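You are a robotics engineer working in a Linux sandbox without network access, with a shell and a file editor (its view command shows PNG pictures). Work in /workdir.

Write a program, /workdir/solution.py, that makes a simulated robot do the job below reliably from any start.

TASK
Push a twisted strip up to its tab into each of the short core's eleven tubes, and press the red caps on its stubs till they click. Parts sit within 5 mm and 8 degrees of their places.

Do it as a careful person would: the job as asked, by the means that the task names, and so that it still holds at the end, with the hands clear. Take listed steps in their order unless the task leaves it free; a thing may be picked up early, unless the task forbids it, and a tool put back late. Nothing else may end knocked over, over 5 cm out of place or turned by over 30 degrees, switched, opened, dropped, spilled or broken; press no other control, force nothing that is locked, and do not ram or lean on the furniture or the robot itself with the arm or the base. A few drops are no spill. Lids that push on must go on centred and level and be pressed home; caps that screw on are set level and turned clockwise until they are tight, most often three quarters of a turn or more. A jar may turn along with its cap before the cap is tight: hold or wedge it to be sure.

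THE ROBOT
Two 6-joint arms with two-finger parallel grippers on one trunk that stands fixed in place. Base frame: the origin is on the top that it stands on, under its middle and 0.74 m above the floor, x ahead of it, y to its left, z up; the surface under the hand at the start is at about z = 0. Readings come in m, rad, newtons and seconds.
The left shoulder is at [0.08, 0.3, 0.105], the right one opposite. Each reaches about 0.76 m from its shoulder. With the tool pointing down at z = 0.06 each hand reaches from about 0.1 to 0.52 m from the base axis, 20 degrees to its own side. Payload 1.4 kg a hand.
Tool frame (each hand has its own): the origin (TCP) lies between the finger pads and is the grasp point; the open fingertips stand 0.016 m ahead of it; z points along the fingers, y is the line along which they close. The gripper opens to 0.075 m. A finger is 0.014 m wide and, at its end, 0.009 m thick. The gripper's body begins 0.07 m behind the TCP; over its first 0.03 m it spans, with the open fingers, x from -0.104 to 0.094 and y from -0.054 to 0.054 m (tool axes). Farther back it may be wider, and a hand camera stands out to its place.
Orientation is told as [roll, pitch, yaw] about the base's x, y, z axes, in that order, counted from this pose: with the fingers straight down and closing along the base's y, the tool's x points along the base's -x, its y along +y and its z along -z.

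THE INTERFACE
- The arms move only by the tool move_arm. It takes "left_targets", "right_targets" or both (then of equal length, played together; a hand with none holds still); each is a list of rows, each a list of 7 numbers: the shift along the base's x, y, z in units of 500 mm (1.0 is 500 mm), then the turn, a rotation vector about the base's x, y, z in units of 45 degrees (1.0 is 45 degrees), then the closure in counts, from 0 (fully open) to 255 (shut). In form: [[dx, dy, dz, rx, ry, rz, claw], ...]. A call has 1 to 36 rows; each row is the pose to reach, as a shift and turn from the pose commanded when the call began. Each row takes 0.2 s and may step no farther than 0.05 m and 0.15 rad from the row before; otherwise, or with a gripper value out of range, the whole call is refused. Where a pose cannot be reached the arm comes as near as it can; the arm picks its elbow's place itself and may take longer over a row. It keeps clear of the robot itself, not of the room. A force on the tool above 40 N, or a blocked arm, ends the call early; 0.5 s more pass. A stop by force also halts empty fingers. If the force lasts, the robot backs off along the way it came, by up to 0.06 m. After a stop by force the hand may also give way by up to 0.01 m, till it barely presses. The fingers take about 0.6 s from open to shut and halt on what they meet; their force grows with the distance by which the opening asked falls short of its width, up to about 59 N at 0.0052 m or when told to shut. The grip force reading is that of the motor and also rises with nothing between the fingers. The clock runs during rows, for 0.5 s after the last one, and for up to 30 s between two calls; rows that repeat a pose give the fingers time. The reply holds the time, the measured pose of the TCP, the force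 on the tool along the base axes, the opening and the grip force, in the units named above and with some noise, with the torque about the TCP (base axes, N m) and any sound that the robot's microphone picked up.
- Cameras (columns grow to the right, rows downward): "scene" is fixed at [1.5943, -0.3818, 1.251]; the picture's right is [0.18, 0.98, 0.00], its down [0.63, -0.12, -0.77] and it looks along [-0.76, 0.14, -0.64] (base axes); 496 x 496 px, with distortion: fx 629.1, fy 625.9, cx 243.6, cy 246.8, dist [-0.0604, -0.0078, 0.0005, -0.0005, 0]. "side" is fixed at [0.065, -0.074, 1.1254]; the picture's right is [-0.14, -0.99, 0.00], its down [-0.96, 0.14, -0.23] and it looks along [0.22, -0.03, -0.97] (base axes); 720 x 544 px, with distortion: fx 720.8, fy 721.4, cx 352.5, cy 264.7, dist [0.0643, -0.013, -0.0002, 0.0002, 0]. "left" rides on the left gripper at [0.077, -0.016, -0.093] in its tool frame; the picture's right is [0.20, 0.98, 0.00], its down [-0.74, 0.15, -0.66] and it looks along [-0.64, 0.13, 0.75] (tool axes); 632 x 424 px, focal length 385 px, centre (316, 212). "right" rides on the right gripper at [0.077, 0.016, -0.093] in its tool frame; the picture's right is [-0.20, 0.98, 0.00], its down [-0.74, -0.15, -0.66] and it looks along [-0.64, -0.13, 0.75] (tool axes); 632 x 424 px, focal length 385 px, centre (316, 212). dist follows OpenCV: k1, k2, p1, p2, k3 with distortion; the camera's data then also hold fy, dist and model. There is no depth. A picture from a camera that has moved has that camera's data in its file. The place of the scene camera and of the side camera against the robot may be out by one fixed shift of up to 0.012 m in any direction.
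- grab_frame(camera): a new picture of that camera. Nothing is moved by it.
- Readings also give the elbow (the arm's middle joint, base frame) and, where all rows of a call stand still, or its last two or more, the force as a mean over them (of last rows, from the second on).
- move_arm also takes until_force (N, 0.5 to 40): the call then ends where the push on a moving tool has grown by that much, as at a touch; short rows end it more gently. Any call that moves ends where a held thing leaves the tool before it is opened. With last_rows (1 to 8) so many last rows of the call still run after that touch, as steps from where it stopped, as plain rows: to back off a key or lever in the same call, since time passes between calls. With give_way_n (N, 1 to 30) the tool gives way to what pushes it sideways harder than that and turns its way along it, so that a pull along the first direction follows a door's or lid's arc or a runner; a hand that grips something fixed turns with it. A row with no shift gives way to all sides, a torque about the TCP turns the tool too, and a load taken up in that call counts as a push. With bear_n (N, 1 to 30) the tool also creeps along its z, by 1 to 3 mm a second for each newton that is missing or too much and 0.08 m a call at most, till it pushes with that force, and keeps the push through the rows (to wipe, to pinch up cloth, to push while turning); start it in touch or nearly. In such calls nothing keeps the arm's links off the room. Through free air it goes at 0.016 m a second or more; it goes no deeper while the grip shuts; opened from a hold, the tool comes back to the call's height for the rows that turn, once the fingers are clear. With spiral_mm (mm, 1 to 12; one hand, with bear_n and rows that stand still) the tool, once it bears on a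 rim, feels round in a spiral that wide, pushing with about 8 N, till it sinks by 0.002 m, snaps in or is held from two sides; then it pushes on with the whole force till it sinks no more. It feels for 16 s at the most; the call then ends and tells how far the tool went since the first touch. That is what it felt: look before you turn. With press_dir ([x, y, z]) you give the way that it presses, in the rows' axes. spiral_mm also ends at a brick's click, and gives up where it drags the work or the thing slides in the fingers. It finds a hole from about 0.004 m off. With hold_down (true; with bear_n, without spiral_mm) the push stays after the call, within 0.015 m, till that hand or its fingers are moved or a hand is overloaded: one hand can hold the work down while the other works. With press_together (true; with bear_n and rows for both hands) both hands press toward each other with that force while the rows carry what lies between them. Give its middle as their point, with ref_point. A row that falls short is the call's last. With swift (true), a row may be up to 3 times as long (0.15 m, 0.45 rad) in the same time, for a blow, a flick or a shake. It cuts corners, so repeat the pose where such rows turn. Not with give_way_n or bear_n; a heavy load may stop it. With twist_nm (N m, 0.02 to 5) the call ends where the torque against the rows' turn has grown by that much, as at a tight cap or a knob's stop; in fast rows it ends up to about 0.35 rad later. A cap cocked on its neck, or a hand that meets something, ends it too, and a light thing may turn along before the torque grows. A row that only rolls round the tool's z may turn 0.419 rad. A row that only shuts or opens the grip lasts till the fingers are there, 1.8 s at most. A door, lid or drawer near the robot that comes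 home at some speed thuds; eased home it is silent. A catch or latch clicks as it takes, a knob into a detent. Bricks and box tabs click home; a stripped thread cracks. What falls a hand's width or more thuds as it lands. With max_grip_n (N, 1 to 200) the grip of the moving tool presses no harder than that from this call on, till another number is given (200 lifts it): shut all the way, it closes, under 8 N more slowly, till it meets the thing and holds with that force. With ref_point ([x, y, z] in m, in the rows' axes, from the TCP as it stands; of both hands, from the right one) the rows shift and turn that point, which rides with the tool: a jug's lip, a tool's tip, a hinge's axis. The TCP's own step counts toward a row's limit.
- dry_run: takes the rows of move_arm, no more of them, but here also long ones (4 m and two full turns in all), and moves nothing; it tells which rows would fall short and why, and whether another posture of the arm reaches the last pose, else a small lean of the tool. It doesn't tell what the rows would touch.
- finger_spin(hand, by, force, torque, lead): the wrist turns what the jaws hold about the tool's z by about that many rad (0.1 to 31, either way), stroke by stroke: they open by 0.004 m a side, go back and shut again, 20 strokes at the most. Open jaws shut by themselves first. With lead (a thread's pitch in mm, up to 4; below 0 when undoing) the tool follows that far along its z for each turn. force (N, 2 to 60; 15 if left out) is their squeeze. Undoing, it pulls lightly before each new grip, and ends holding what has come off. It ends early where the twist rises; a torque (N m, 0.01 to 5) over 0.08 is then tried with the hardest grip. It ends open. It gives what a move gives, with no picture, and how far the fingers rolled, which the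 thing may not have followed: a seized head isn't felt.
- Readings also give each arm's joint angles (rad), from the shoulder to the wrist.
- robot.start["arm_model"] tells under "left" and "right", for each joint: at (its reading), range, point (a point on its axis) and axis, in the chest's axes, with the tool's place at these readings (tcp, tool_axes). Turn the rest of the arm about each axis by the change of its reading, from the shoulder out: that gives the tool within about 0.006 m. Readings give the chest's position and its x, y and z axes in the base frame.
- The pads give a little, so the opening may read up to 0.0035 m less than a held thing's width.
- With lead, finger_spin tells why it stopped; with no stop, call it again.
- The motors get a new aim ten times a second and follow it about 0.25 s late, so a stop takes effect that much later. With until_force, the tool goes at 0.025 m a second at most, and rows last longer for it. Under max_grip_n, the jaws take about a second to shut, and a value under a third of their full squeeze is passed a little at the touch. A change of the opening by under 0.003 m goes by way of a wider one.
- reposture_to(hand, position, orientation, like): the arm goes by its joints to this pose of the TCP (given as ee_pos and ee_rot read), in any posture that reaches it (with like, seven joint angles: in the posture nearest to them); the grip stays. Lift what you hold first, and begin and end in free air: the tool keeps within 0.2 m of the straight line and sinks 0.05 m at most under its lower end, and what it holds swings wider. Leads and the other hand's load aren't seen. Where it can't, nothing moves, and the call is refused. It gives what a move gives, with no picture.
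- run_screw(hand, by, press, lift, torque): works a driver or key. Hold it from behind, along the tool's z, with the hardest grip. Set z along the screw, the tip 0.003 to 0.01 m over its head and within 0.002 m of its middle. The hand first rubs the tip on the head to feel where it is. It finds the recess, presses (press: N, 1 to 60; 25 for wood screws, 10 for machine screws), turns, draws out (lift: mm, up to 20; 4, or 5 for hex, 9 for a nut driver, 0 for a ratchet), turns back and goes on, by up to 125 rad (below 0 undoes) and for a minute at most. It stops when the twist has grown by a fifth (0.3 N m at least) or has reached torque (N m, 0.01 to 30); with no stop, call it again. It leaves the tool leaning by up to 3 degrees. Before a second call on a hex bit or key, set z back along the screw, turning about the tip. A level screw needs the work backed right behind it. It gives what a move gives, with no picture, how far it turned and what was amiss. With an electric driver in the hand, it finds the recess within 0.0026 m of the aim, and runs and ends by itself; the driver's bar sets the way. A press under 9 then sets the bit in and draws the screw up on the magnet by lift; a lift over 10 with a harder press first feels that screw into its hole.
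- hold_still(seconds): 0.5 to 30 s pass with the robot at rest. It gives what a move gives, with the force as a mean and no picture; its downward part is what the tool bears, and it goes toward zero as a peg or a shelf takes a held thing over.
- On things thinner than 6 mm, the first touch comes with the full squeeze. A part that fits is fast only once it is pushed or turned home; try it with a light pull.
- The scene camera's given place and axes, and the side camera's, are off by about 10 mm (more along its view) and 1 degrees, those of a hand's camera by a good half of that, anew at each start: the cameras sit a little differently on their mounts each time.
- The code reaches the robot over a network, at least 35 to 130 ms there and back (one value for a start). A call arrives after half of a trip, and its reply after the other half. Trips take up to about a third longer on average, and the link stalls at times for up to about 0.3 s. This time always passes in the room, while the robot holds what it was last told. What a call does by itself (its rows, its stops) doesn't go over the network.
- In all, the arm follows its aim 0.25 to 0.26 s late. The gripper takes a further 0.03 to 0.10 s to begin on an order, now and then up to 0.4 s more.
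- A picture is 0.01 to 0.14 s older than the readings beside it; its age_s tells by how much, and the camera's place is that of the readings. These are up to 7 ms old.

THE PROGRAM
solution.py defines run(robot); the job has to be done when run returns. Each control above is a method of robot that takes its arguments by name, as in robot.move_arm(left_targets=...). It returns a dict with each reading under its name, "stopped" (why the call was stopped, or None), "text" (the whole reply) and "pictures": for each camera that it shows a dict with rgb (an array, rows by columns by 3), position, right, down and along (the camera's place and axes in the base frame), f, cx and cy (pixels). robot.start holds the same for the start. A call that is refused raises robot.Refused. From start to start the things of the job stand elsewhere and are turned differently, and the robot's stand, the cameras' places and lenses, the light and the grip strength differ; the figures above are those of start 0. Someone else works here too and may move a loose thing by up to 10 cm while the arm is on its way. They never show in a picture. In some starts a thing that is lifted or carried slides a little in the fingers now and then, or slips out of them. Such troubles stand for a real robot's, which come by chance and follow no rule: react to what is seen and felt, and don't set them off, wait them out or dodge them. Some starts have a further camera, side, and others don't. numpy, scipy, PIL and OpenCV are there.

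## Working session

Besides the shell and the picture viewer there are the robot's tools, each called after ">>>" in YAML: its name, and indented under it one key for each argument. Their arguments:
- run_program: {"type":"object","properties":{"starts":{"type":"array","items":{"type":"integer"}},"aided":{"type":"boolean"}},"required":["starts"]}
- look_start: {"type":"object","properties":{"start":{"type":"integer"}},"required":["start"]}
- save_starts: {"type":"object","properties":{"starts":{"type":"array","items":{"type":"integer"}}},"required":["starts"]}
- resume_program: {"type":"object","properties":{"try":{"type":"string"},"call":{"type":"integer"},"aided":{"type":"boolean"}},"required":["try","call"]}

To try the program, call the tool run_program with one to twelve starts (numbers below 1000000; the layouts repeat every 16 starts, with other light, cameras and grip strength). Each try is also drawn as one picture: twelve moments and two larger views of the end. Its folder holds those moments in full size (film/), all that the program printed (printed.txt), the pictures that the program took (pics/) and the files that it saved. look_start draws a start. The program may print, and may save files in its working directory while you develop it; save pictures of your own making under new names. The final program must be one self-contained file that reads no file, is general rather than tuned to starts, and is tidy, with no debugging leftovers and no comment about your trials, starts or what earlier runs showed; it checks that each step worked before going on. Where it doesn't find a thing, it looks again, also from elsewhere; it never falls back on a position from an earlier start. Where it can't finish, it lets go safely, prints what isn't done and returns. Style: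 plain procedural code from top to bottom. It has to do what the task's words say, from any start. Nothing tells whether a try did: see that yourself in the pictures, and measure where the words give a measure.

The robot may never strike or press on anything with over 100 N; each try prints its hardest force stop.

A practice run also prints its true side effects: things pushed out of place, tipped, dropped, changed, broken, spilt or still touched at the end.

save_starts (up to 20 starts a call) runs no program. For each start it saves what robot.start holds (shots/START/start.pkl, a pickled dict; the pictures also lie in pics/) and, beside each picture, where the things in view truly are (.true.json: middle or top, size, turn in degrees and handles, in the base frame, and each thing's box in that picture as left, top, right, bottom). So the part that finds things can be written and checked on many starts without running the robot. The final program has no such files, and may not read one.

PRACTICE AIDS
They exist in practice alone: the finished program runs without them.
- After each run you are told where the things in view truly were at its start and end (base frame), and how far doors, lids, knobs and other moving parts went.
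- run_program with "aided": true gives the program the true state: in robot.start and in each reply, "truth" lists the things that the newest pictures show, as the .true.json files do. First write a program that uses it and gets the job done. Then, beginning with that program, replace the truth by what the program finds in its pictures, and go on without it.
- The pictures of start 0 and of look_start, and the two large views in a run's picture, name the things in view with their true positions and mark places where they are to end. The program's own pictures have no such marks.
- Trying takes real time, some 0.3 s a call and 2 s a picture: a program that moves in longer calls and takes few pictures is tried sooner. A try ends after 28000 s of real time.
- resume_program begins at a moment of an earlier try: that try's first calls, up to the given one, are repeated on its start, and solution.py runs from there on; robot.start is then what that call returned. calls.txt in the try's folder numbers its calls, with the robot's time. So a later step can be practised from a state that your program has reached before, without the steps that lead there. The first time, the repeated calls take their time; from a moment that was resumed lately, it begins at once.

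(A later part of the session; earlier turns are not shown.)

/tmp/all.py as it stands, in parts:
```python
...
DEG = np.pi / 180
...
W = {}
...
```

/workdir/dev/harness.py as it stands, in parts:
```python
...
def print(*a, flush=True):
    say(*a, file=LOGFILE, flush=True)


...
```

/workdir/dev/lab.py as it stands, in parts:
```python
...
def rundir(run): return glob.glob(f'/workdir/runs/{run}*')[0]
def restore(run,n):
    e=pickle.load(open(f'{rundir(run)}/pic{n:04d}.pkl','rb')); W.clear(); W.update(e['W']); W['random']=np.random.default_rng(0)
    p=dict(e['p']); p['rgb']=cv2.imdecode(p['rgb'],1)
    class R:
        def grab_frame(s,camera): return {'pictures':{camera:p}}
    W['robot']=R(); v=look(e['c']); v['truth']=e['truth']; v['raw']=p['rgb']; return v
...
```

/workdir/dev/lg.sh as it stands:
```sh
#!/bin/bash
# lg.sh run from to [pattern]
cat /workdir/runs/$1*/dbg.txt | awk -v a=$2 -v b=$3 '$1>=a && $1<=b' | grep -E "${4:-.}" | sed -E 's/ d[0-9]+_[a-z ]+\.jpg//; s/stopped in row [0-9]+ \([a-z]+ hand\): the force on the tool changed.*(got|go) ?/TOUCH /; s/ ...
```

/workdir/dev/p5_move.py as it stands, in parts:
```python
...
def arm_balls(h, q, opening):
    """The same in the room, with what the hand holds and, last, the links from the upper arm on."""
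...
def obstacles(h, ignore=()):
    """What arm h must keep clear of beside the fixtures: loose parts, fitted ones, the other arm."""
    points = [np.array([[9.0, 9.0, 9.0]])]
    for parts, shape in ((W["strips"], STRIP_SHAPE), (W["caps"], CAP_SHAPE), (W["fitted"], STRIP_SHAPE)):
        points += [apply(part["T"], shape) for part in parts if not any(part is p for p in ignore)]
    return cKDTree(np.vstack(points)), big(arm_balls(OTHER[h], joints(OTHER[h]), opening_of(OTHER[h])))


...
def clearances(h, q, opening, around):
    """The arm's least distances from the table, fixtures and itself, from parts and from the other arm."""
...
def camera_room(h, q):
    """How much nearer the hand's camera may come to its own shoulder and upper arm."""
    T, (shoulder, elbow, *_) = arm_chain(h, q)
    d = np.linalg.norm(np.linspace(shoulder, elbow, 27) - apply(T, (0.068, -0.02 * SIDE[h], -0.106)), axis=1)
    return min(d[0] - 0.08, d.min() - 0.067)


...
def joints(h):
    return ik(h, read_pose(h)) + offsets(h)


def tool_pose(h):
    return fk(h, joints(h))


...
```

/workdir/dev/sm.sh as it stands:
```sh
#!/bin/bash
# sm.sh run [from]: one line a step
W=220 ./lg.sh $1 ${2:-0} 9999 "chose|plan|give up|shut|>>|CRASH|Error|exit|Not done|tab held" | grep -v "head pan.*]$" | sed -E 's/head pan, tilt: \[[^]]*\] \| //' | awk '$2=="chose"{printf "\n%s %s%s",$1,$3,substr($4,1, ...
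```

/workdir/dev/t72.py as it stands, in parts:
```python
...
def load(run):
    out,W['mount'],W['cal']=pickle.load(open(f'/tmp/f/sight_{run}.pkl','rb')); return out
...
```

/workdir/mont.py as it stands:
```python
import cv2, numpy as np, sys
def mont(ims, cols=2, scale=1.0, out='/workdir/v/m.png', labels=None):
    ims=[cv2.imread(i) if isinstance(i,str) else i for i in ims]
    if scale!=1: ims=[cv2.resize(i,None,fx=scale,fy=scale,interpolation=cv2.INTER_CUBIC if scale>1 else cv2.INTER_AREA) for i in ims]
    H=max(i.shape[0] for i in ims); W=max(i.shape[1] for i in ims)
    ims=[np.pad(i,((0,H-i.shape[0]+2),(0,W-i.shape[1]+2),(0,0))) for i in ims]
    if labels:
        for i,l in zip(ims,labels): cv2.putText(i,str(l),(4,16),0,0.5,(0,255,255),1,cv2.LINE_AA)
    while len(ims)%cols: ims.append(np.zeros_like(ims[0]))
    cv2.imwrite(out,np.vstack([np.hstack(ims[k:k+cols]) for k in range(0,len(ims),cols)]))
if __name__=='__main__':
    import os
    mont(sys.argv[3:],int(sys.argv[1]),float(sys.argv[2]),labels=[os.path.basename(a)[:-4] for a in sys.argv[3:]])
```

```bash
cd /workdir/runs/036_start56; ls | grep -E "^d08(0|1)" | head -12; ls film | tail -3; cd /workdir/dev; cat p6_find.py; cat p4_map.py
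```

```text
d0805_scan.jpg
d0807_scan.jpg
d0810_scan.jpg
d0812_fallen.jpg
d0816_scan.jpg
09_1172s.png
10_1443s.png
11_1626s.png


# ---------------------------------------------------------------- finding things

def core_marks():
    x0, x1, y0, y1, z = LABEL
    return np.vstack([MOUTHS, [(x, y, z) for x in (x0, x1) for y in (y0, y1)]])


def eyes_on_core(h, middle, distances):
    return eyes_round(middle, distances, (105 * SIDE[h], 190 * SIDE[h]), (30, 65))


def grazing(eyes, point):
    """A penalty for eyes that would see the core's face nearly edge-on."""
    return 2 * np.maximum(0.42 + unit(eyes - point)[:, 0], 0)


def find_core(h, places):
    """Look at one likely place after another, following up each row of mouths, till the core is seen."""
    places = list(places)
    for _ in range(12):
        middle = places.pop(0)
        places.append(middle)
        eyes = eyes_on_core(h, middle, (0.27, 0.38))
        if go_to_see(h, middle + 1.25 * MOUTHS, eyes, penalties=grazing(eyes, middle)):
            view = look(h)
            if sight_core(view):
                return True
            row = row_of_mouths(view)[1]
            dbg("row", len(row))  #DBG
            if len(row) >= 4:
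                places.insert(0, row.mean(0))
    return False


def calibrate(h):
    """Sight the core from the postures about which the calibration knows least."""
    def doubt(q):
        return np.linalg.slogdet(core_spread({"hand": h, "q": q - offsets(h), "T": fk(h, q) @ mount(h)}))[1]

    sightings = 0
    for _ in range(9):
        eyes = eyes_on_core(h, core_pose()[:3, 3], (0.16, 0.33))
        penalties = grazing(eyes, core_pose()[:3, 3]) / 2
        options = list(itertools.islice(viewpoints(h, apply(core_pose(), core_marks()), None, eyes, penalties), 25))
        if options and travel(h, max(options, key=doubt), FULL_OPENING):
            view = look(h)
            sightings += sight_core(view)
        if sightings == 5:
            break
    return sightings >= 3


def mat_points():
    """A grid over the mat, where parts may lie."""
    grid = apply(core_pose(), [(x, y, 0.01 - TUBE_Z) for x in np.arange(-0.29, 0.18, 0.03)
                               for y in np.arange(-0.57, 0.58, 0.03)])
    return np.array([p for p in grid if on_mat(p) and p[0] > 0.08 and fixed_distance(p[None] + 0.03 * EZ)[0] > 0.005])


def look_round(h):
    view = look(h)
    map_strips(view)
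    map_caps(view)
    return view


def scan(h, X, weights=None, distances=(0.27, 0.36)):
    """Look down on some points and bring the map up to date."""
    eyes = eyes_round(np.average(X, 0, weights), distances, (0, 360), (55, 90))
    return look_round(h) if go_to_see(h, X, eyes, weights) else None


def survey(X):
    """Scan points patch by patch, from left to right."""
    unseen = np.ones(len(X))
    for _ in range(14):
        if np.sum(unseen > 0.3) <= 0.02 * len(X):
            break
        edge = np.percentile(X[unseen > 0.3, 1], 96)
        patch = (unseen > 0.3) & (X[:, 1] > edge - 0.2)
        h = "left" if X[patch, 1].mean() > 0 else "right"
        view = scan(h, X[patch], unseen[patch])
        unseen[patch] *= 0.7
        if view is not None:
            framed = sample(cv2.erode(view["free"], np.ones((25, 25))), project(view, X)) > 0.99
            unseen[framed & ~behind_fixtures(view, X)] = 0


def search_near(p, radius=0.17):
    X = mat_points()
    survey(X[np.linalg.norm((X - p)[:, :2], axis=1) < radius])


# ---------------------------------------------------------------- caps
# A cap's frame lies in its middle, with z up.

CAP_HEIGHT, HOLLOW = 0.019, 0.04
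RING = np.c_[np.cos(np.arange(72) * 5 * DEG), np.sin(np.arange(72) * 5 * DEG), np.zeros(72)]
CAP_RIMS = np.vstack([r * RING + z * EZ for r, z in ((0.012, -0.0095), (0.012, 0.0083), (0.0108, 0.0095))])
CAP_SHAPE = np.vstack([r * RING[::6] + z * EZ for r, z in ((0.012, -0.0095), (0.012, 0), (0.012, 0.0095), (0.006, 0.0095))])


def measure_cap(view, T, reach):
    hull = cv2.convexHull(project(view, CAP_RIMS, T).astype(np.float32), returnPoints=False)[:, 0]
    starts, sides = CAP_RIMS[hull], CAP_RIMS[np.roll(hull, 1)] - CAP_RIMS[hull]
    lengths = np.linalg.norm(sides, axis=1)
    way = np.arange(0, lengths.sum(), 0.0015)
    k = np.searchsorted(np.cumsum(lengths), way)
    X = starts[k] + unit(sides[k]) * (way - (np.cumsum(lengths) - lengths)[k])[:, None]
    uv, n = edge_normals(view, T, X, unit(sides[k]), unit(X))
    mirroring = (X[:, 2] > 0.009) & (0 < unit(apply(inv(T), view["T"][:3, 3]))[2] < 0.45)
    use = (sample(view["free"], uv - 5 * n) > 0.99) & ~mirroring
    miss, strength = find_edges(-view["redness"], uv[use], n[use], reach)
    return X[use], n[use], miss, np.clip((strength - 2) / 8, 0, 1)


def sight_stub(view, stub):
    """Set a close view's pose by a stub's chamfers and flanks. Returns how well they stand out."""
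    T = core_pose() @ pose(p=(*STUBS[stub], -TUBE_Z))
    eye = unit(apply(inv(T), view["T"][:3, 3]) * (1, 1, 0))
    near, side = RING[RING @ eye > -0.2], np.cross(EZ, eye)
    flanks = [s * 0.0093 * side + z * EZ for s in (1, -1) for z in np.linspace(0.072, 0.083, 12)]
    X = np.vstack([0.0125 * near + 0.0707 * EZ, 0.0083 * near + 0.0852 * EZ, flanks])
    along = np.vstack([np.cross(EZ, near)] * 2 + [np.tile(EZ, (len(flanks), 1))])
    uv, n = edge_normals(view, T, X, along, X)
    clear = view["free"] * (1 - cv2.dilate((view["red"] > 0.1).astype(np.uint8), np.ones((7, 7))))
    shifts = np.array(list(itertools.product(np.arange(-14, 14.1, 0.5), repeat=2)))
    spots = uv + shifts[:, None]
    inner, middle, outer = (sample(view["grey"], spots + s * n) for s in (-2, 0, 2))
    signal = np.where(along[:, 2] > 0, abs(inner - outer) / 2, middle - np.maximum(inner, outer))
    score = np.mean(np.sqrt(np.clip(signal, 0, 16)) * sample(clear, spots), 1)
    best = np.argmax(score * np.exp(-0.5 * np.sum(shifts ** 2, 1) / 15 ** 2))
    depth = apply(inv(view["T"]) @ T, X)[:, 2].mean()
    if score[best] > 1:
        view["T"] = nudge(view["T"], np.r_[-shifts[best] * depth / view["f"], 0, 0, 0, 0])
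    W["dbg"] = shifts[best], np.sort(score[np.linalg.norm(shifts - shifts[best], axis=1) > 4])[-1]  #DBG
    return score[best]


def fit_cap(views, T, shift, rise, turn=0.7):
    cov = np.diag(np.array([shift, shift, rise, turn * DEG, 0.7 * DEG, 0.01 * DEG]) ** 2)
    T, _, agree = fit_outline(views, T, measure_cap, cov, (12, 9, 7, 5, 4, 3, 2, 2))
    return T, agree


def fit_lying_cap(view, spot):
    guesses = (pose(rot(EZ * yaw) @ rot(EY * 90 * DEG), spot + 0.0025 * EZ) for yaw in np.arange(0, 180, 30) * DEG)
    return max((fit_cap([view], T, 0.005, 0.005, 15) for T in guesses), key=lambda fit: fit[1])


def unevenness(view, T):
    """How much the shade varies over a cap's top, beyond a slope. The closed end is even, the hollow one is not."""
    disc = np.vstack([r * RING[::3] for r in (0.002, 0.005, 0.008)])
    shade = np.log(sample(view["rgb"][..., 0], project(view, disc + EZ * CAP_HEIGHT / 2, T)) + 10)
    plane = np.c_[disc[:, :2], np.ones(len(disc))]
    return np.std(shade - plane @ np.linalg.lstsq(plane, shade, rcond=None)[0])


def red_spots(view):
    """Where red patches of a cap's size lie, on the mat or loose on the core.

    A long patch gives two spots if two caps side by side fit it.
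    """
    _, labels, stats, middles = cv2.connectedComponentsWithStats((view["red"] > 0.3).astype(np.uint8))
    eye, spots = view["T"][:3, 3], []
    for k in np.flatnonzero(stats[:, 4] > 30)[1:]:
        spot = on_plane(view, middles[k], CORE_TOP + CAP_HEIGHT / 2)
        if in_core(spot[None])[0]:
            loose = np.linalg.norm(apply(inv(core_pose()), spot)[:2] - STUBS, axis=1).min() > 0.02
        else:
            spot = on_plane(view, middles[k], CAP_HEIGHT / 2)
            loose = on_mat(spot)
        area = stats[k, 4] * (apply(inv(view["T"]), spot)[2] / view["f"]) ** 2
        if not loose or not 0.00015 < area < 0.002:
            continue
        X = unit(on_plane(view, np.argwhere(labels == k)[:, ::-1], spot[2]) - eye) * np.linalg.norm(spot - eye)
        way = np.linalg.svd(X - X.mean(0), full_matrices=False)[2][0]
        length = np.ptp(X @ way)
        pair = on_plane(view, project(view, spot + np.outer((-0.5, 0.5), way) * (length - 0.026)), spot[2])
        if length > 0.036 and min(fit_cap([view], pose(p=p), 0.005, 0.005)[1] for p in pair) > 0.45:
            spots += list(pair)
        elif area < 0.0012:
            spots.append(spot)
    return spots


# ---------------------------------------------------------------- the map of loose parts

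SPINE = np.outer(np.linspace(TAB_END, TIP, 15), EX)


def in_sight(view, X):
    """The share of these points that a view shows."""
    ahead = apply(inv(view["T"]), X)[:, 2] > 0.03
    return np.mean((sample(view["free"], project(view, X)) > 0.99) & ahead)


def behind_fixtures(view, X):
    steps = X[:, None] + unit(view["T"][:3, 3] - X)[:, None] * np.arange(0.015, 0.12, 0.015)[:, None]
    return fixed_distance(steps.reshape(-1, 3)).reshape(len(X), -1).min(1) < 0


def overlap(A, B):
    """The share of strip A that lies along strip B."""
    X = apply(inv(B) @ A, SPINE)
    return np.mean((np.hypot(X[:, 1], X[:, 2]) < 0.008) & (abs(X[:, 0]) < TIP + 0.005))


def same_strip(view, A, B):
    flat = [pose(T[:3, :3], on_plane(view, project(view, T[:3, 3]), 0.01)) for T in (A, B)]
    return max(overlap(A, B), overlap(*flat)) > 0.3 and abs(A[:3, 0] @ B[:3, 0]) > 0.95


def grounded(view, T, heights):
    """A part set down on what must bear it, given the heights at which it may seem to float.

    Half of the least is put down to its distance from the eye, half to the arm, which will err alike.
    """
    height = min(heights, key=abs)
    height = height if abs(height) < 0.008 else 0.0
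    ray = (T - view["T"])[:3, 3]
    return {"T": shifted(T, -height / 2 * (EZ + ray / min(ray[2], -0.05))), "lift": height / 2, "fails": 0}


def strip_sighting(view, guess, rough):
    """A strip near the guess as this view shows it, or None."""
    support, T, _ = fit_strip([view], guess, rough)
    possible = strip_support(view, T)[1]
    heights = apply(T, SPINE)[:, 2]
    if support < max(110, 0.5 * possible) or not -0.005 < heights.min() < 0.05 or not on_mat(T[:3, 3]):
        return None
    whole = in_sight(view, apply(T, SPINE * 1.06)) == 1
    X, (x, y, _) = apply(T, STRIP_SHAPE), apply(inv(core_pose()), T[:3, 3])
    floats = [np.minimum(fixed_distance(X), X[:, 2]).min()]
    if abs(x) < 0.015 and 0.2 < abs(y) < 0.4 and T[:3, 0] @ core_pose()[:3, 0] > 0.99:
        floats = [T[2, 3] - RACKED_Z] + floats * int(T[2, 3] > 0.036)
    return dict(grounded(view, T, floats), support=support, whole=whole and support > 0.62 * possible)


def merge(view, parts, found, shape, same):
    """Bring a list of parts up to date with a view's sightings; what it should show and doesn't is dropped."""
    rest, kept = list(parts), []
    for seen in found:
        twins = sorted((p for p in rest if same(p["T"], seen["T"])), key=lambda p: -p["fails"])
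        rest = [p for p in rest if not any(p is t for t in twins)]
        if twins and (seen["whole"] or not twins[0]["whole"] and seen["support"] > twins[0]["support"]):
            twins[0].update(seen, fails=twins[0]["fails"])
        kept.append(twins[0] if twins else seen)
    parts[:] = kept + [p for p in rest if in_sight(view, apply(p["T"], shape)) < 0.9
                       or behind_fixtures(view, apply(p["T"], shape)).mean() > 0.2]


def map_strips(view):
    found, skip = [], np.zeros(view["grey"].shape, np.uint8)

    def consider(guess, rough):
        seen = strip_sighting(view, guess, rough)
        twins = [s for s in found if seen and same_strip(view, seen["T"], s["T"])]
        if seen and all(seen["support"] > s["support"] for s in twins):
            found[:] = [s for s in found if not any(s is t for t in twins)] + [seen]
            if seen["whole"]:
                draw_strip(view, seen["T"], skip)

    for known in W["strips"]:
        if in_sight(view, apply(known["T"], SPINE)) > 0.6:
            consider(known["T"], True)
    for guess in strip_guesses(view, cv2.dilate(skip, np.ones((5, 5))) > 0):
        if not any(s["whole"] and same_strip(view, guess, s["T"]) for s in found):
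            consider(guess, True)
    merge(view, W["strips"], found, SPINE, lambda A, B: same_strip(view, A, B))


def map_caps(view):
    found = []
    for spot in red_spots(view):
        T, agree = fit_cap([view], pose(p=spot), 0.005, 0.005)
        whole = in_sight(view, apply(T, CAP_RIMS)) == 1 and unevenness(view, T) < HOLLOW
        whole = whole and (agree > 0.72 or agree > max(0.6, fit_lying_cap(view, spot)[1]))
        T = T if whole else pose(p=spot)
        X = apply(T, CAP_SHAPE)
        floats = [np.minimum(fixed_distance(X), X[:, 2]).min()]
        found.append(dict(grounded(view, T, floats), support=agree + 0.01, whole=whole))
    merge(view, W["caps"], found, CAP_SHAPE, lambda A, B: np.linalg.norm((A - B)[:2, 3]) < 0.017)
```

```bash
cd /workdir/runs/036_start56; python /workdir/mont.py 2 0.9 d0805_scan.jpg d0812_fallen.jpg film/11_1626s.png film/09_1172s.png
```

```text
(no output)
```

View /workdir/v/m.png

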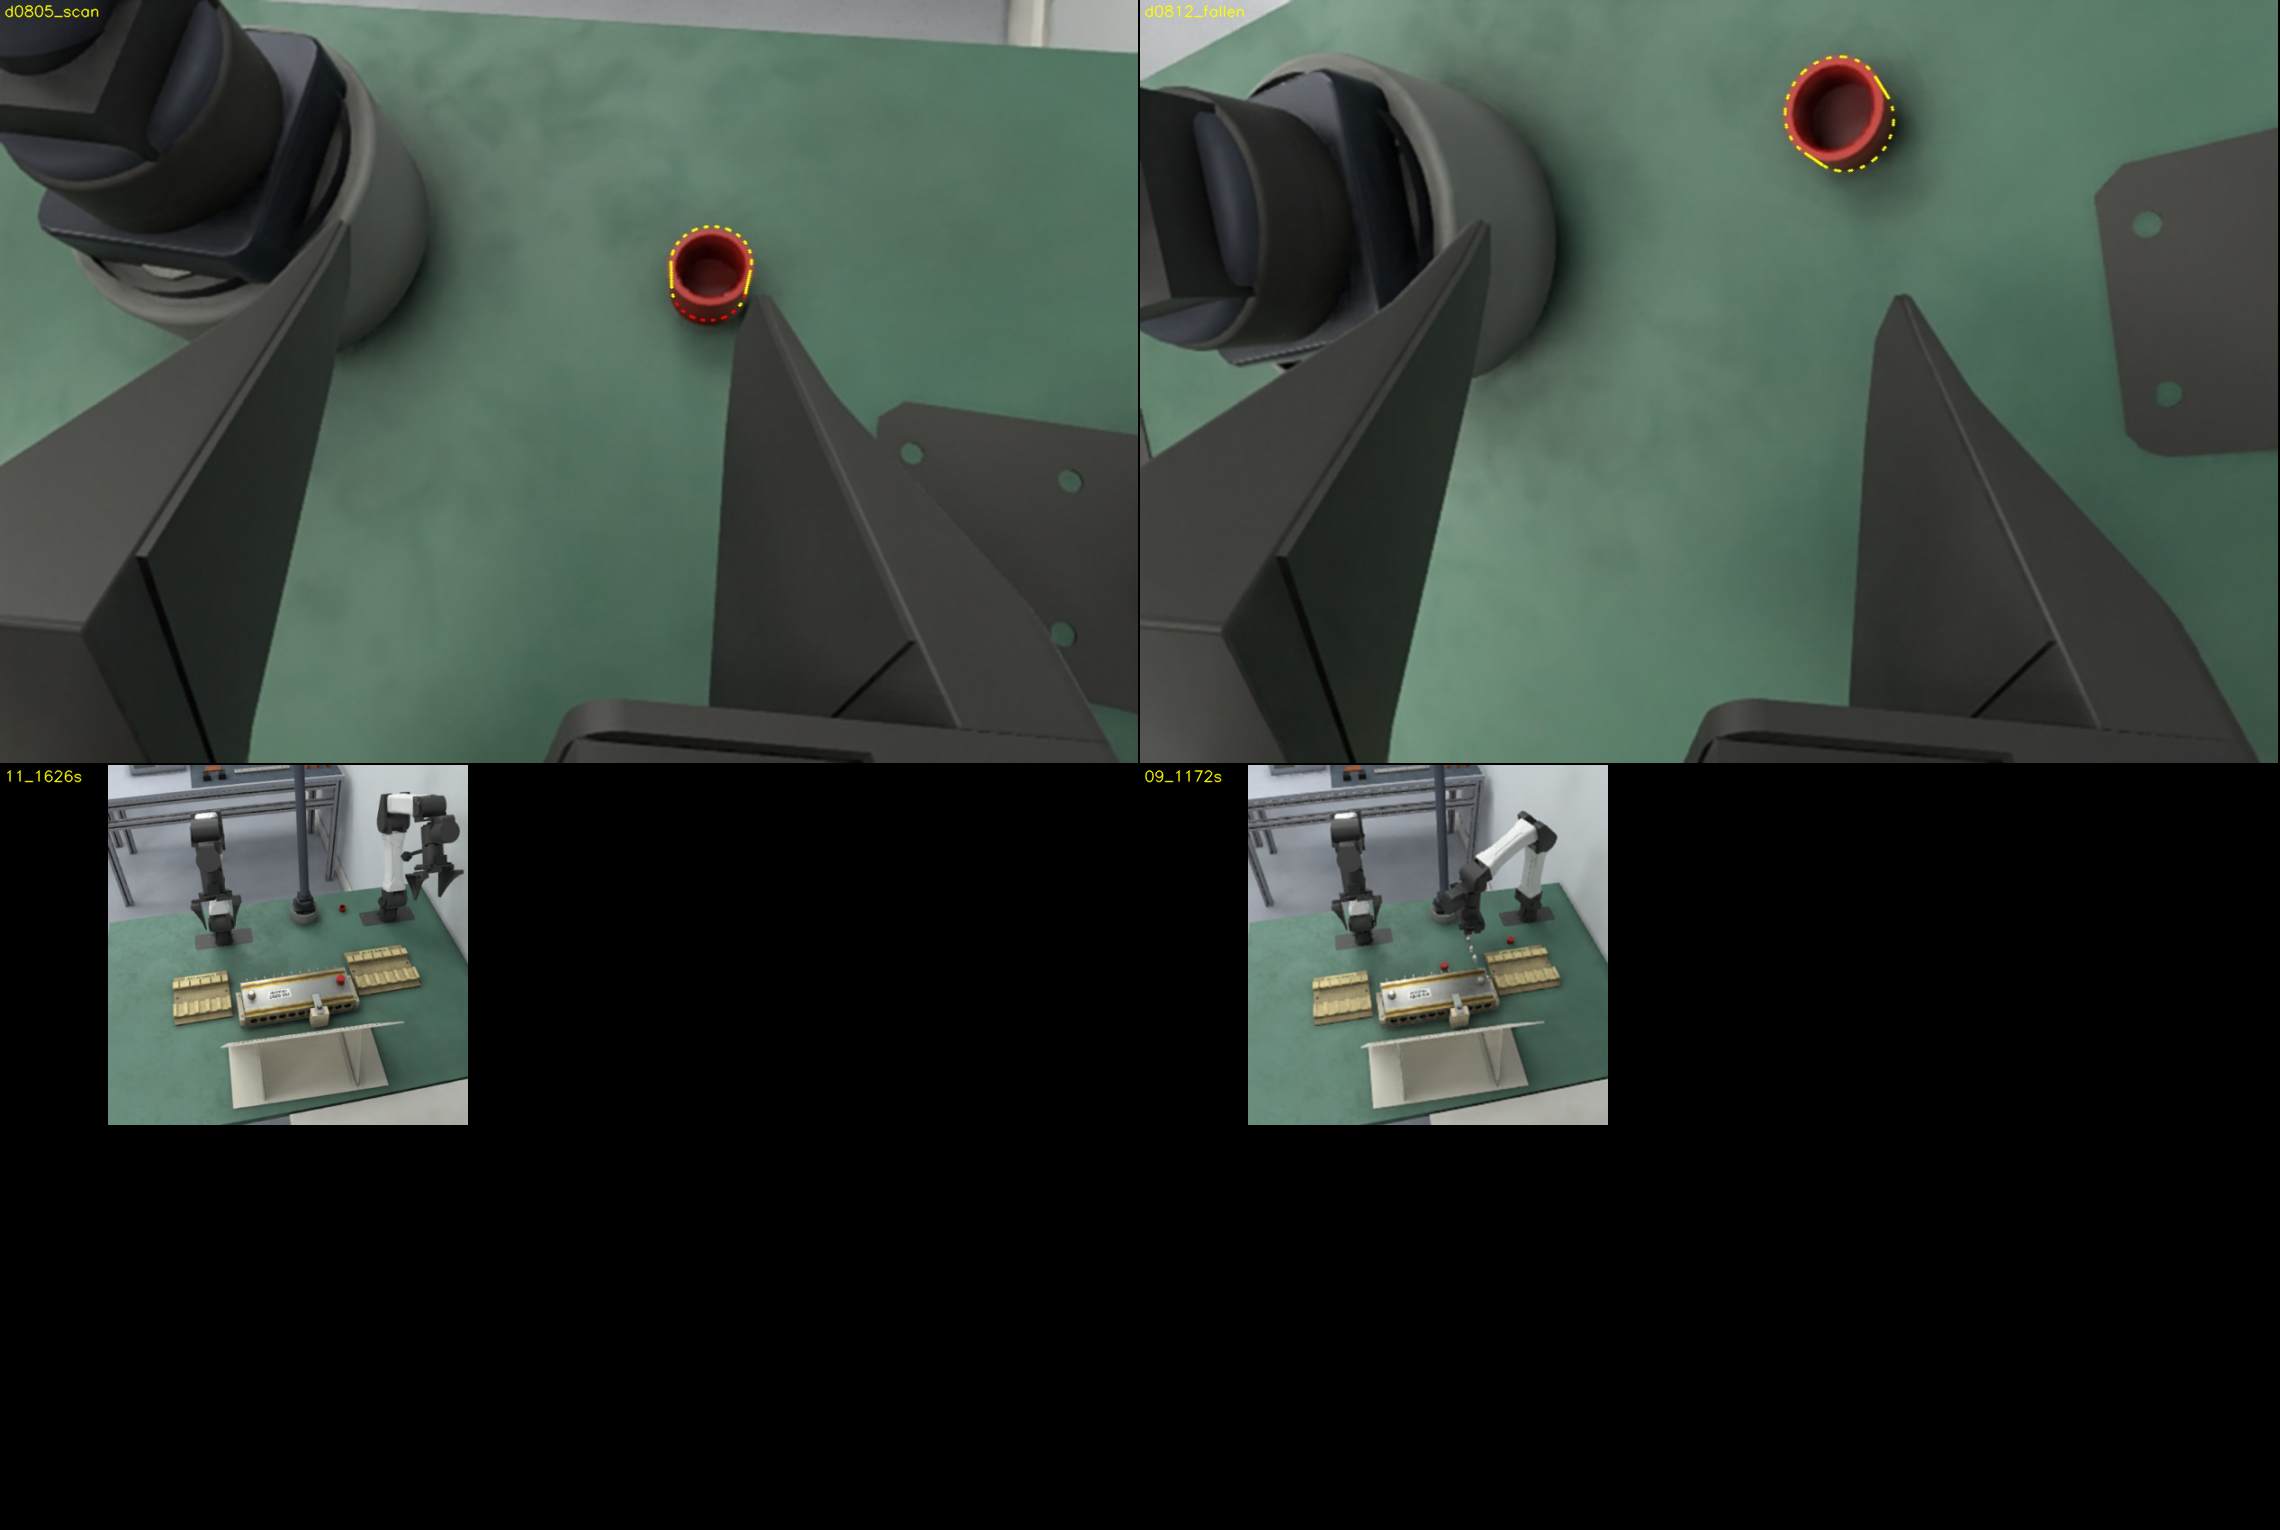

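```bash
cd /workdir/runs/036_start56; grep -E "^ *(80[6-9]|81[0-6])\b" calls.txt | cut -c1-260; cat /workdir/dev/harness.py | head -120; cat /workdir/dev/lab.py
```

```text
806 1489.0 s move_arm
807 1489.1 s grab_frame
808 1495.8 s move_arm
809 1497.0 s move_arm
810 1497.0 s grab_frame
811 1500.5 s move_arm
812 1500.5 s grab_frame
813 1504.6 s move_arm
814 1507.2 s move_arm
815 1508.8 s move_arm
816 1508.8 s grab_frame


# ================================================================ dev harness
import pickle, time, os, traceback
np.set_printoptions(precision=3, suppress=True, linewidth=200)
SC = np.r_[[1000] * 3, [57.3] * 3]
LOGFILE = open("dbg.txt", "w")
say = print


def print(*a, flush=True):
    say(*a, file=LOGFILE, flush=True)


D = {"n": 0, "shots": 0, "t0": time.time(), "truth": None}


def fmt(a):
    if isinstance(a, np.ndarray):
        return str(a.round(3 if abs(a).max() < 1 else 1).tolist()).replace(" ", "")
    if isinstance(a, (float, np.floating)):
        return f"{a:.4g}"
    return str(a)[:160]


def dbg(*a, show=None):
    tag = ""
    D[str(a[0])] = D.get(str(a[0]), 0) + 1
    if show is not None and show[0] is not None:
        view, Ts = show
        im = cv2.resize(np.clip(view["rgb"][:, :, ::-1], 0, 255).astype(np.uint8), None, fx=2, fy=2, interpolation=cv2.INTER_CUBIC)
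        for T in Ts:
            T, measure = T if isinstance(T, tuple) else (T, measure_strip)
            X, n, miss, w = measure(view, T, 1.5)
            for u, m, k in zip((project(view, X, T) + 0.5) * 2 - 0.5, miss, w):
                cv2.circle(im, tuple(np.round(u * 8).astype(int).tolist()), 9, (0, 0, 255) if k < 0.3 or abs(m) > 1 else (0, 255, 255), -1, cv2.LINE_AA, 3)
        tag = f"d{D['n']:04d}_{a[0]}.jpg"
        cv2.imwrite(tag, im, [cv2.IMWRITE_JPEG_QUALITY, 88])
    print(D["n"], *[fmt(x) for x in a], tag, flush=True)


def state():
    return {k: v for k, v in W.items() if k != "robot"}


LIMIT = {"give up": 6, "chose": 42}


def checkpoint(final=False):
    if not final and any(D.get(k, 0) > v for k, v in LIMIT.items()):
        raise SystemExit
    pickle.dump(state(), open(f"state{D['n']:04d}.pkl", "wb"))
    print(D["n"], "checkpoint; sim", W["reply"]["time_s"], "real", round(time.time() - D["t0"]), "cpu", round(time.process_time()), flush=True)


def dbg_map():
    for s in W["strips"]:
        dbg("  strip", s["T"][:3, 3], heading(s["T"]) / DEG, roll_of(s["T"]) / DEG, round(s["support"]), s["whole"])
    for s in W["caps"]:
        dbg("  cap", s["T"][:3, 3], s["whole"])


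def dbg_parts():
    return [s["T"] for s in W["strips"]] + [(c["T"], measure_cap) for c in W["caps"]]


def true_tab(tube):
    y = in_tube(tube, 0)[1, 3]
    t = [x for x in D["truth"] or [] if x["name"][0] == "t" and abs(x["centre"][2] - 0.044) < 0.005 and abs(x["centre"][1] - y) < 0.013]
    return [(x["centre"][0], x["centre"][2], x["tilt"]) for x in t]


def true_caps():
    return [(x["centre"], x["tilt"]) for x in D["truth"] or [] if x["name"][0] == "r"]


class Spy:
    def __init__(self, robot):
        self.r, self.start, self.Refused = robot, robot.start, robot.Refused

    def __getattr__(self, name):
        def f(**k):
            D["n"] += 1
            out = getattr(self.r, name)(**k)
            if name == "grab_frame":
                p = dict(out["pictures"][k["camera"]])
                D["truth"] = out.get("truth")
                p["rgb"] = cv2.imencode(".png", p["rgb"])[1]
                keep = {a: b for a, b in state().items() if a not in ("random",)}
                keep["reply"] = {a: b for a, b in keep["reply"].items() if a != "pictures"}
                pickle.dump(dict(c=k["camera"], p=p, W=keep, truth=out.get("truth")), open(f"pic{D['n']:04d}.pkl", "wb"))
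            else:
                extra = [l for l in out["text"].split("\n") if not l.startswith(("left", "right", "chest", "time_s", "truth", "stops so far")) or "reach" in l]
                if extra:
                    print(D["n"], "  >>", " | ".join(extra)[:260], flush=True)
            return out
        return f


main = run


def run(robot):
    try:
        if RESUME:
            saved = pickle.load(open(RESUME.split("@")[0], "rb"))
            W.update(saved.get("W", saved), robot=Spy(robot), reply=robot.start)
            W.setdefault("random", np.random.default_rng(1))
            W.setdefault("clicked", [False, False])
            D["n"] = int(RESUME.split("@")[1] if "@" in RESUME else RESUME[-8:-4])
            exec(ENTRY)
        else:
            main(Spy(robot))
    except SystemExit:
        print("exit")
    except Exception:
        print(traceback.format_exc()[-900:])
        say("CRASH")
    checkpoint(True)
import sys,pickle,glob,os,time; sys.path.insert(0,'/workdir'); sys.path.insert(0,'/workdir/dev')
from mont import mont
src=''.join(open(f).read() for f in sorted(glob.glob('/workdir/dev/p[0-9]*_*.py')))
exec(compile(src,'/tmp/all.py','exec')); open('/tmp/all.py','w').write(src)
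np.set_printoptions(precision=3,suppress=True,linewidth=200); SC=np.r_[[1000]*3,[57.3]*3]
def dbg(*a,show=None): print(*[x.round(3) if isinstance(x,np.ndarray) else round(x,4) if isinstance(x,float) else x for x in a])
def rundir(run): return glob.glob(f'/workdir/runs/{run}*')[0]
def restore(run,n):
    e=pickle.load(open(f'{rundir(run)}/pic{n:04d}.pkl','rb')); W.clear(); W.update(e['W']); W['random']=np.random.default_rng(0)
    p=dict(e['p']); p['rgb']=cv2.imdecode(p['rgb'],1)
    class R:
        def grab_frame(s,camera): return {'pictures':{camera:p}}
    W['robot']=R(); v=look(e['c']); v['truth']=e['truth']; v['raw']=p['rgb']; return v
def shots(run): return [int(f[-8:-4]) for f in sorted(glob.glob(rundir(run)+'/pic0*.pkl')+glob.glob(rundir(run)+'/pic1*.pkl'))]
def crop(v,X,r=70,s=4,Ts=(),gamma=0.7,img=None,pts=None):
    c=project(v,np.array(X,float)); M=np.array([[s,0,s*(r-c[0])],[0,s,s*(r-c[1])]])
    src=v['raw'][:,:,::-1] if img is None else np.dstack([np.clip(img,0,255)]*3)
    im=cv2.warpAffine((255*(src/255)**gamma).astype(np.uint8),M,(2*r*s,2*r*s),flags=cv2.INTER_CUBIC)
    for T in Ts:
        T,me=T if isinstance(T,tuple) else (T,measure_strip)
        P,n,miss,w=me(v,T,1.5)
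        for u,m,k in zip(project(v,P,T)@M[:,:2].T+M[:,2],miss,w): cv2.circle(im,tuple(np.round(u*8).astype(int).tolist()),9,(0,0,255) if k<0.3 or abs(m)>1 else (0,255,255),-1,cv2.LINE_AA,3)
    if pts is not None:
        for u in project(v,pts)@M[:,:2].T+M[:,2]: cv2.circle(im,tuple(np.round(u*8).astype(int).tolist()),9,(255,255,0),-1,cv2.LINE_AA,3)
    return im
```

```bash
cd /workdir/runs; grep -h -E "robot's body|robot itself|blocked" 03[0-6]_*/dbg.txt | sed -E 's/^[0-9]+ +//' | cut -c1-140 | sort | uniq -c | sort -rn | head -20; grep -l -E "robot's body" 03[0-6]_*/dbg.txt
```

```text
      5 >> right hand out of reach, approached as far as the arm can: row 1 (row 1: the arm would meet the robot's body; short by 0.004 m and 0.052 
      4 >> right hand out of reach, approached as far as the arm can: row 1 (row 1: the arm would meet the robot's body; short by 0.005 m and 0.052 
      3 >> right hand out of reach, approached as far as the arm can: row 2 (row 2: the arm would meet the robot's body; short by 0.005 m and 0.052 
      2 >> right hand out of reach, approached as far as the arm can: row 4 (row 4: the arm would meet the robot's body; short by 0.006 m and 0.052 
      2 >> right hand out of reach, approached as far as the arm can: row 4 (row 4: the arm would meet the robot's body; short by 0.004 m and 0.052 
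      2 >> right hand out of reach, approached as far as the arm can: row 3 (row 3: the arm would meet the robot's body; short by 0.005 m and 0.0 ra
      2 >> right hand out of reach, approached as far as the arm can: row 1 (row 1: the arm would meet the robot's body; short by 0.007 m and 0.0 ra
      2 >> right hand out of reach, approached as far as the arm can: row 1 (row 1: the arm would meet the robot's body; short by 0.004 m and 0.035 
      2 >> right hand out of reach, approached as far as the arm can: row 1 (row 1: the arm would meet the robot's body; short by 0.002 m and 0.07 r
      1 >> stopped in row 3 (left hand): the arm was blocked (arm near the robot's body); the commanded pose is now the measured one
      1 >> right hand out of reach, approached as far as the arm can: row 9 (row 9: the arm would meet the robot's body; short by 0.005 m and 0.035 
      1 >> right hand out of reach, approached as far as the arm can: row 7 (row 7: the arm would meet the robot's body; short by 0.01 m and 0.0 rad
      1 >> right hand out of reach, approached as far as the arm can: row 4 (row 4: the arm would meet the robot's body; short by 0.008 m and 0.07 r
      1 >> right hand out of reach, approached as far as the arm can: row 4 (row 4: the arm would meet the robot's body; short by 0.005 m and 0.052 
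      1 >> right hand out of reach, approached as far as the arm can: row 4 (row 4: the arm would meet the robot's body; short by 0.003 m and 0.07 r
      1 >> right hand out of reach, approached as far as the arm can: row 3 (row 3: the arm would meet the robot's body; short by 0.007 m and 0.0 ra
      1 >> right hand out of reach, approached as far as the arm can: row 3 (row 3: the arm would meet the robot's body; short by 0.006 m and 0.0 ra
      1 >> right hand out of reach, approached as far as the arm can: row 2 (row 2: the arm would meet the robot's body; short by 0.005 m and 0.035 
      1 >> right hand out of reach, approached as far as the arm can: row 1 (row 1: the arm would meet the robot's body; short by 0.005 m and 0.035 
      1 >> right hand out of reach, approached as far as the arm can: row 1 (row 1: the arm would meet the robot's body; short by 0.003 m and 0.07 r
034_start33/dbg.txt
034_start38/dbg.txt
035_start40/dbg.txt
035_start49/dbg.txt
035_start53/dbg.txt
035_start54/dbg.txt
035_start59/dbg.txt
035_start61/dbg.txt
036_start55/dbg.txt
036_start56/dbg.txt
036_start58/dbg.txt
036_start65/dbg.txt
036_start69/dbg.txt
036_start75/dbg.txt
```

```bash
cd /workdir/dev; cat > /tmp/a.py <<'EOF'
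from lab import *
for n in (805,807,810,812,816):
    v=restore('036_start56',n); h='left'; q=joints(h)
    b=arm_balls(h,q,0.075); d=np.hypot(b[:,0],b[:,1])-b[:,3]; k=d.argmin()
    print(n,(q/DEG).round(),tool_pose(h)[:3,3],'col',d[k].round(3),b[k],k-len(b),clearances(h,q,0.075,obstacles(h)),camera_room(h,q))
for n in (813,816):
    s=pickle.load(open(rundir('036_start56')+f'/state{n:04d}.pkl','rb')); W.update(s); q=joints(h)
    b=arm_balls(h,q,0.075); d=np.hypot(b[:,0],b[:,1])-b[:,3]; k=d.argmin()
    print(n,(q/DEG).round(),tool_pose(h)[:3,3],'col',d[k].round(3),b[k],k-len(b),clearances(h,q,0.075,obstacles(h)),camera_room(h,q))
EOF
PYTHONPATH=. python /tmp/a.py; grep -n "def on_mat" -A12 p*.py; grep -E "robot's body" /workdir/runs/036_*/dbg.txt | cut -c15-200
```

```text
p3_strip.py:164:def on_mat(p):
p3_strip.py-165-    x, y, _ = apply(inv(core_pose()), p)
p3_strip.py-166-    return -0.34 < x < 0.22 and abs(y) < 0.61 and not (-0.002 < x < 0.2 and abs(y) < 0.175)
p3_strip.py-167-
p3_strip.py-168-
p3_strip.py-169-def in_core(X):
p3_strip.py-170-    Y = apply(inv(core_pose()), X)
p3_strip.py-171-    return (Y[:, 0] > -0.002) & (Y[:, 0] < 0.13) & (abs(Y[:, 1]) < 0.16)
p3_strip.py-172-
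p3_strip.py-173-
p3_strip.py-174-def measure_tab(view, T, reach):
p3_strip.py-175-    """Edges of a tab in a tube. Its faces mirror the room, so any change of colour counts."""
p3_strip.py-176-    eye = apply(inv(T), view["T"][:3, 3]) - (TAB_END, 0, 0)
036_start55/dbg.txt:69   >> right hand out of reach, approached as far as the arm can: row 4 (row 4: the arm would meet the robot's body; short by 0.003 m and 0.07 rad) | head pan, tilt:
036_start55/dbg.txt:70   >> right hand out of reach, approached as far as the arm can: row 1 (row 1: the arm would meet the robot's body; short by 0.002 m and 0.07 rad) | head pan, tilt:
036_start55/dbg.txt:71   >> right hand out of reach, approached as far as the arm can: row 1 (row 1: the arm would meet the robot's body; short by 0.003 m and 0.07 rad) | head pan, tilt:
036_start55/dbg.txt:72   >> right hand out of reach, approached as far as the arm can: row 1 (row 1: the arm would meet the robot's body; short by 0.002 m and 0.07 rad) | head pan, tilt:
036_start55/dbg.txt:74   >> right hand out of reach, approached as far as the arm can: row 2 (row 2: the arm would meet the robot's body; short by 0.005 m and 0.052 rad) | head pan, tilt
036_start55/dbg.txt:75   >> right hand out of reach, approached as far as the arm can: row 1 (row 1: the arm would meet the robot's body; short by 0.004 m and 0.052 rad) | head pan, tilt
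036_start55/dbg.txt:76   >> right hand out of reach, approached as far as the arm can: row 1 (row 1: the arm would meet the robot's body; short by 0.004 m and 0.052 rad) | head pan, tilt
036_start55/dbg.txt:77   >> right hand out of reach, approached as far as the arm can: row 1 (row 1: the arm would meet the robot's body; short by 0.005 m and 0.052 rad) | head pan, tilt
036_start55/dbg.txt:79   >> right hand out of reach, approached as far as the arm can: row 2 (row 2: the arm would meet the robot's body; short by 0.005 m and 0.052 rad) | head pan, tilt
036_start55/dbg.txt:80   >> right hand out of reach, approached as far as the arm can: row 1 (row 1: the arm would meet the robot's body; short by 0.004 m and 0.052 rad) | head pan, tilt
036_start55/dbg.txt:81   >> right hand out of reach, approached as far as the arm can: row 1 (row 1: the arm would meet the robot's body; short by 0.005 m and 0.052 rad) | head pan, tilt
036_start55/dbg.txt:82   >> right hand out of reach, approached as far as the arm can: row 1 (row 1: the arm would meet the robot's body; short by 0.004 m and 0.052 rad) | head pan, tilt
036_start55/dbg.txt:84   >> right hand out of reach, approached as far as the arm can: row 2 (row 2: the arm would meet the robot's body; short by 0.005 m and 0.052 rad) | head pan, tilt
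036_start55/dbg.txt:85   >> right hand out of reach, approached as far as the arm can: row 1 (row 1: the arm would meet the robot's body; short by 0.004 m and 0.052 rad) | head pan, tilt
036_start55/dbg.txt:86   >> right hand out of reach, approached as far as the arm can: row 1 (row 1: the arm would meet the robot's body; short by 0.005 m and 0.052 rad) | head pan, tilt
036_start55/dbg.txt:87   >> right hand out of reach, approached as far as the arm can: row 1 (row 1: the arm would meet the robot's body; short by 0.005 m and 0.052 rad) | head pan, tilt
036_start55/dbg.txt:89   >> right hand out of reach, approached as far as the arm can: row 2 (row 2: the arm would meet the robot's body; short by 0.005 m and 0.035 rad) | head pan, tilt
036_start55/dbg.txt:90   >> right hand out of reach, approached as far as the arm can: row 1 (row 1: the arm would meet the robot's body; short by 0.005 m and 0.035 rad) | head pan, tilt
036_start55/dbg.txt:91   >> right hand out of reach, approached as far as the arm can: row 1 (row 1: the arm would meet the robot's body; short by 0.004 m and 0.035 rad) | head pan, tilt
036_start55/dbg.txt:92   >> right hand out of reach, approached as far as the arm can: row 1 (row 1: the arm would meet the robot's body; short by 0.004 m and 0.035 rad) | head pan, tilt
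036_start56/dbg.txt:574   >> left hand out of reach, approached as far as the arm can: row 1 (row 1: the arm would meet the robot's body; short by 0.005 m and 0.0 rad)
036_start56/dbg.txt:808   >> left hand out of reach, approached as far as the arm can: row 4 (row 4: the arm would meet the robot's body; short by 0.003 m and 0.017 rad)
036_start56/dbg.txt:813   >> left hand out of reach, approached as far as the arm can: row 6 (row 6: the arm would meet the robot's body; short by 0.008 m and 0.105 rad)
036_start56/dbg.txt:814   >> stopped in row 3 (left hand): the arm was blocked (arm near the robot's body); the commanded pose is now the measured one
036_start58/dbg.txt:494   >> left hand out of reach, approached as far as the arm can: row 3 (row 3: the arm would meet the robot's body; short by 0.005 m and 0.0 rad)
036_start65/dbg.txt:173   >> right hand out of reach, approached as far as the arm can: row 4 (row 4: the arm would meet the robot's body; short by 0.005 m and 0.052 rad)
036_start65/dbg.txt:428   >> right hand out of reach, approached as far as the arm can: row 4 (row 4: the arm would meet the robot's body; short by 0.004 m and 0.052 rad)
036_start69/dbg.txt:411   >> left hand out of reach, approached as far as the arm can: row 4 (row 4: the arm would meet the robot's body; short by 0.006 m and 0.035 rad)
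036_start75/dbg.txt:721   >> right hand out of reach, approached as far as the arm can: row 1 (row 1: the arm would meet the robot's body; short by 0.007 m and 0.0 rad)Traceback (most recent call last):
  File "/tmp/a.py", line 1, in <module>
    from lab import *
  File "/workdir/dev/lab.py", line 2, in <module>
    from mont import mont
  File "/workdir/mont.py", line 1, in <module>
    import cv2, numpy as np, sys
ModuleNotFoundError: No module named 'cv2'
```

```bash
cd /workdir/dev; PYTHONPATH=.:$PYTHONPATH python /tmp/a.py; ./sm.sh 036_start55 | head -8;  W=170 ./lg.sh 036_start55 60 100 | grep -v OOR | head -40
```

```text
805 [-43.   8. 134.  77.  48. -20.] [0.053 0.122 0.102] col 0.093 [0.042 0.083 0.114 0.   ] -174 [0.023 0.066 0.373] 0.06200175777694031
807 [-49.   7. 122.  80.  31. -36.] [0.075 0.117 0.099] col 0.097 [0.059 0.077 0.098 0.   ] -174 [0.027 0.075 0.35 ] 0.10119773058712933
810 [-53.  16. 125.  81.  36. -17.] [0.049 0.135 0.084] col 0.093 [0.06  0.078 0.128 0.006] -70 [0.022 0.041 0.333] 0.06049522856163686
812 [-52.  -7. 134.  67.  39. -18.] [0.049 0.127 0.088] col 0.092 [0.05  0.079 0.101 0.001] -158 [0.022 0.062 0.342] 0.05404071017192606
816 [-58.  -3. 120.  84.  26. -23.] [0.057 0.14  0.126] col 0.091 [0.054 0.083 0.194 0.008] -38 [0.021 0.109 0.337] 0.07312113390700084
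813 [-66. -14. 139.  64.  29. -51.] [0.013 0.137 0.072] col 0.073 [0.024 0.078 0.137 0.008] -38 [0.003 0.041 0.35 ] 0.10209935069663299
816 [-58.  -3. 120.  84.  26. -23.] [0.057 0.14  0.126] col 0.091 [0.054 0.083 0.194 0.008] -38 [0.021 0.108 0.337] 0.07312113390700084

55 10r (-0.063,0,5,1,0.005,0.031,47) 0.0013 GIVEUP@92 True
106 10r (-0.063,0,5,1,0.001,0.015,-2) 0.0009 s
139 9r (-0.063,0,15,1,0.001,0.015,-2) 0.0007 s
169 8r (-0.063,-16,-3,1,0.005,0.02,15) 0.0013 s
204 7r (0.04,-24,5,1,0.003,0.02,24) 0.0034
221 7r (-0.063,16,15,1,0.001,0.026,31) 0.001 s
254 6r* (-0.063,8,25,-1,0.001,0.029,39) 0.0006
60   >> head pan, tilt: [-0.117, 0.862]
61   >> head pan, tilt: [-0.117, 0.862]
61 down -0.1033 [0.095,-0.726,-0.003] [0.7, -0.1, 0.1] 
62   >> head pan, tilt: [-0.117, 0.862]
62 at grasp [0.217,0.343,0.072,-0.051,0.032,0.174] 
63   >> head pan, tilt: [-0.117, 0.862]
63 shut 0.0013 51.4 True [0.17,0.846,0.49,-0.108,0.148,0.177] 
64   >> head pan, tilt: [-0.117, 0.862]
64 roll -24 
65   >> head pan, tilt: [-0.117, 0.862]
66   >> head pan, tilt: [-0.117, 0.862]
67   >> head pan, tilt: [-0.117, 0.862]
68 wide 0.3886 0.5149 
68 grip True 0.5149 1 [1.2,-0.6,3.7,4.2,2.4,-6.8] [-0.082,0.281,0.145]
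68 off 138.4 4.404 16.1 
73 grip True 0.5917 1 [0.3,0.1,2.2,-1.7,0.3,1.5] [-0.085,0.276,0.146]
73 off 135.8 4.147 5.285 
78 grip True 0.6002 1 [0.0,0.2,2.4,-2.0,0.0,1.7] [-0.085,0.275,0.146]
78 off 136.1 4.327 4.556 
83 grip True 0.6006 1 [-0.0,0.1,2.4,-1.8,0.2,1.6] [-0.085,0.275,0.146]
83 off 136.2 4.294 4.803 
88 grip True 0.5826 1 [0.4,0.2,2.5,-2.7,-0.0,1.9] [-0.085,0.275,0.146]
88 off 135.9 4.358 4.211 
92 give up True [0.205,-0.29,0.05] 
93   >> head pan, tilt: [-0.117, 0.862]
94   >> head pan, tilt: [-0.117, 0.862]
95   >> head pan, tilt: [-0.117, 0.862]
96   >> head pan, tilt: [-0.117, 0.862]
97   >> head pan, tilt: [-0.117, 0.862]
97 down 1.485 [-0.732,-0.548,0.0] [-0.3, 1.2, 17.3] 
98   >> head pan, tilt: [-0.117, 0.862]
98 laid [0.165,0.011,0.01] 95.39 0.9657 0.0012 
99   >> head pan, tilt: [-0.117, 0.862]
100   >> head pan, tilt: [-0.117, 0.862]
```

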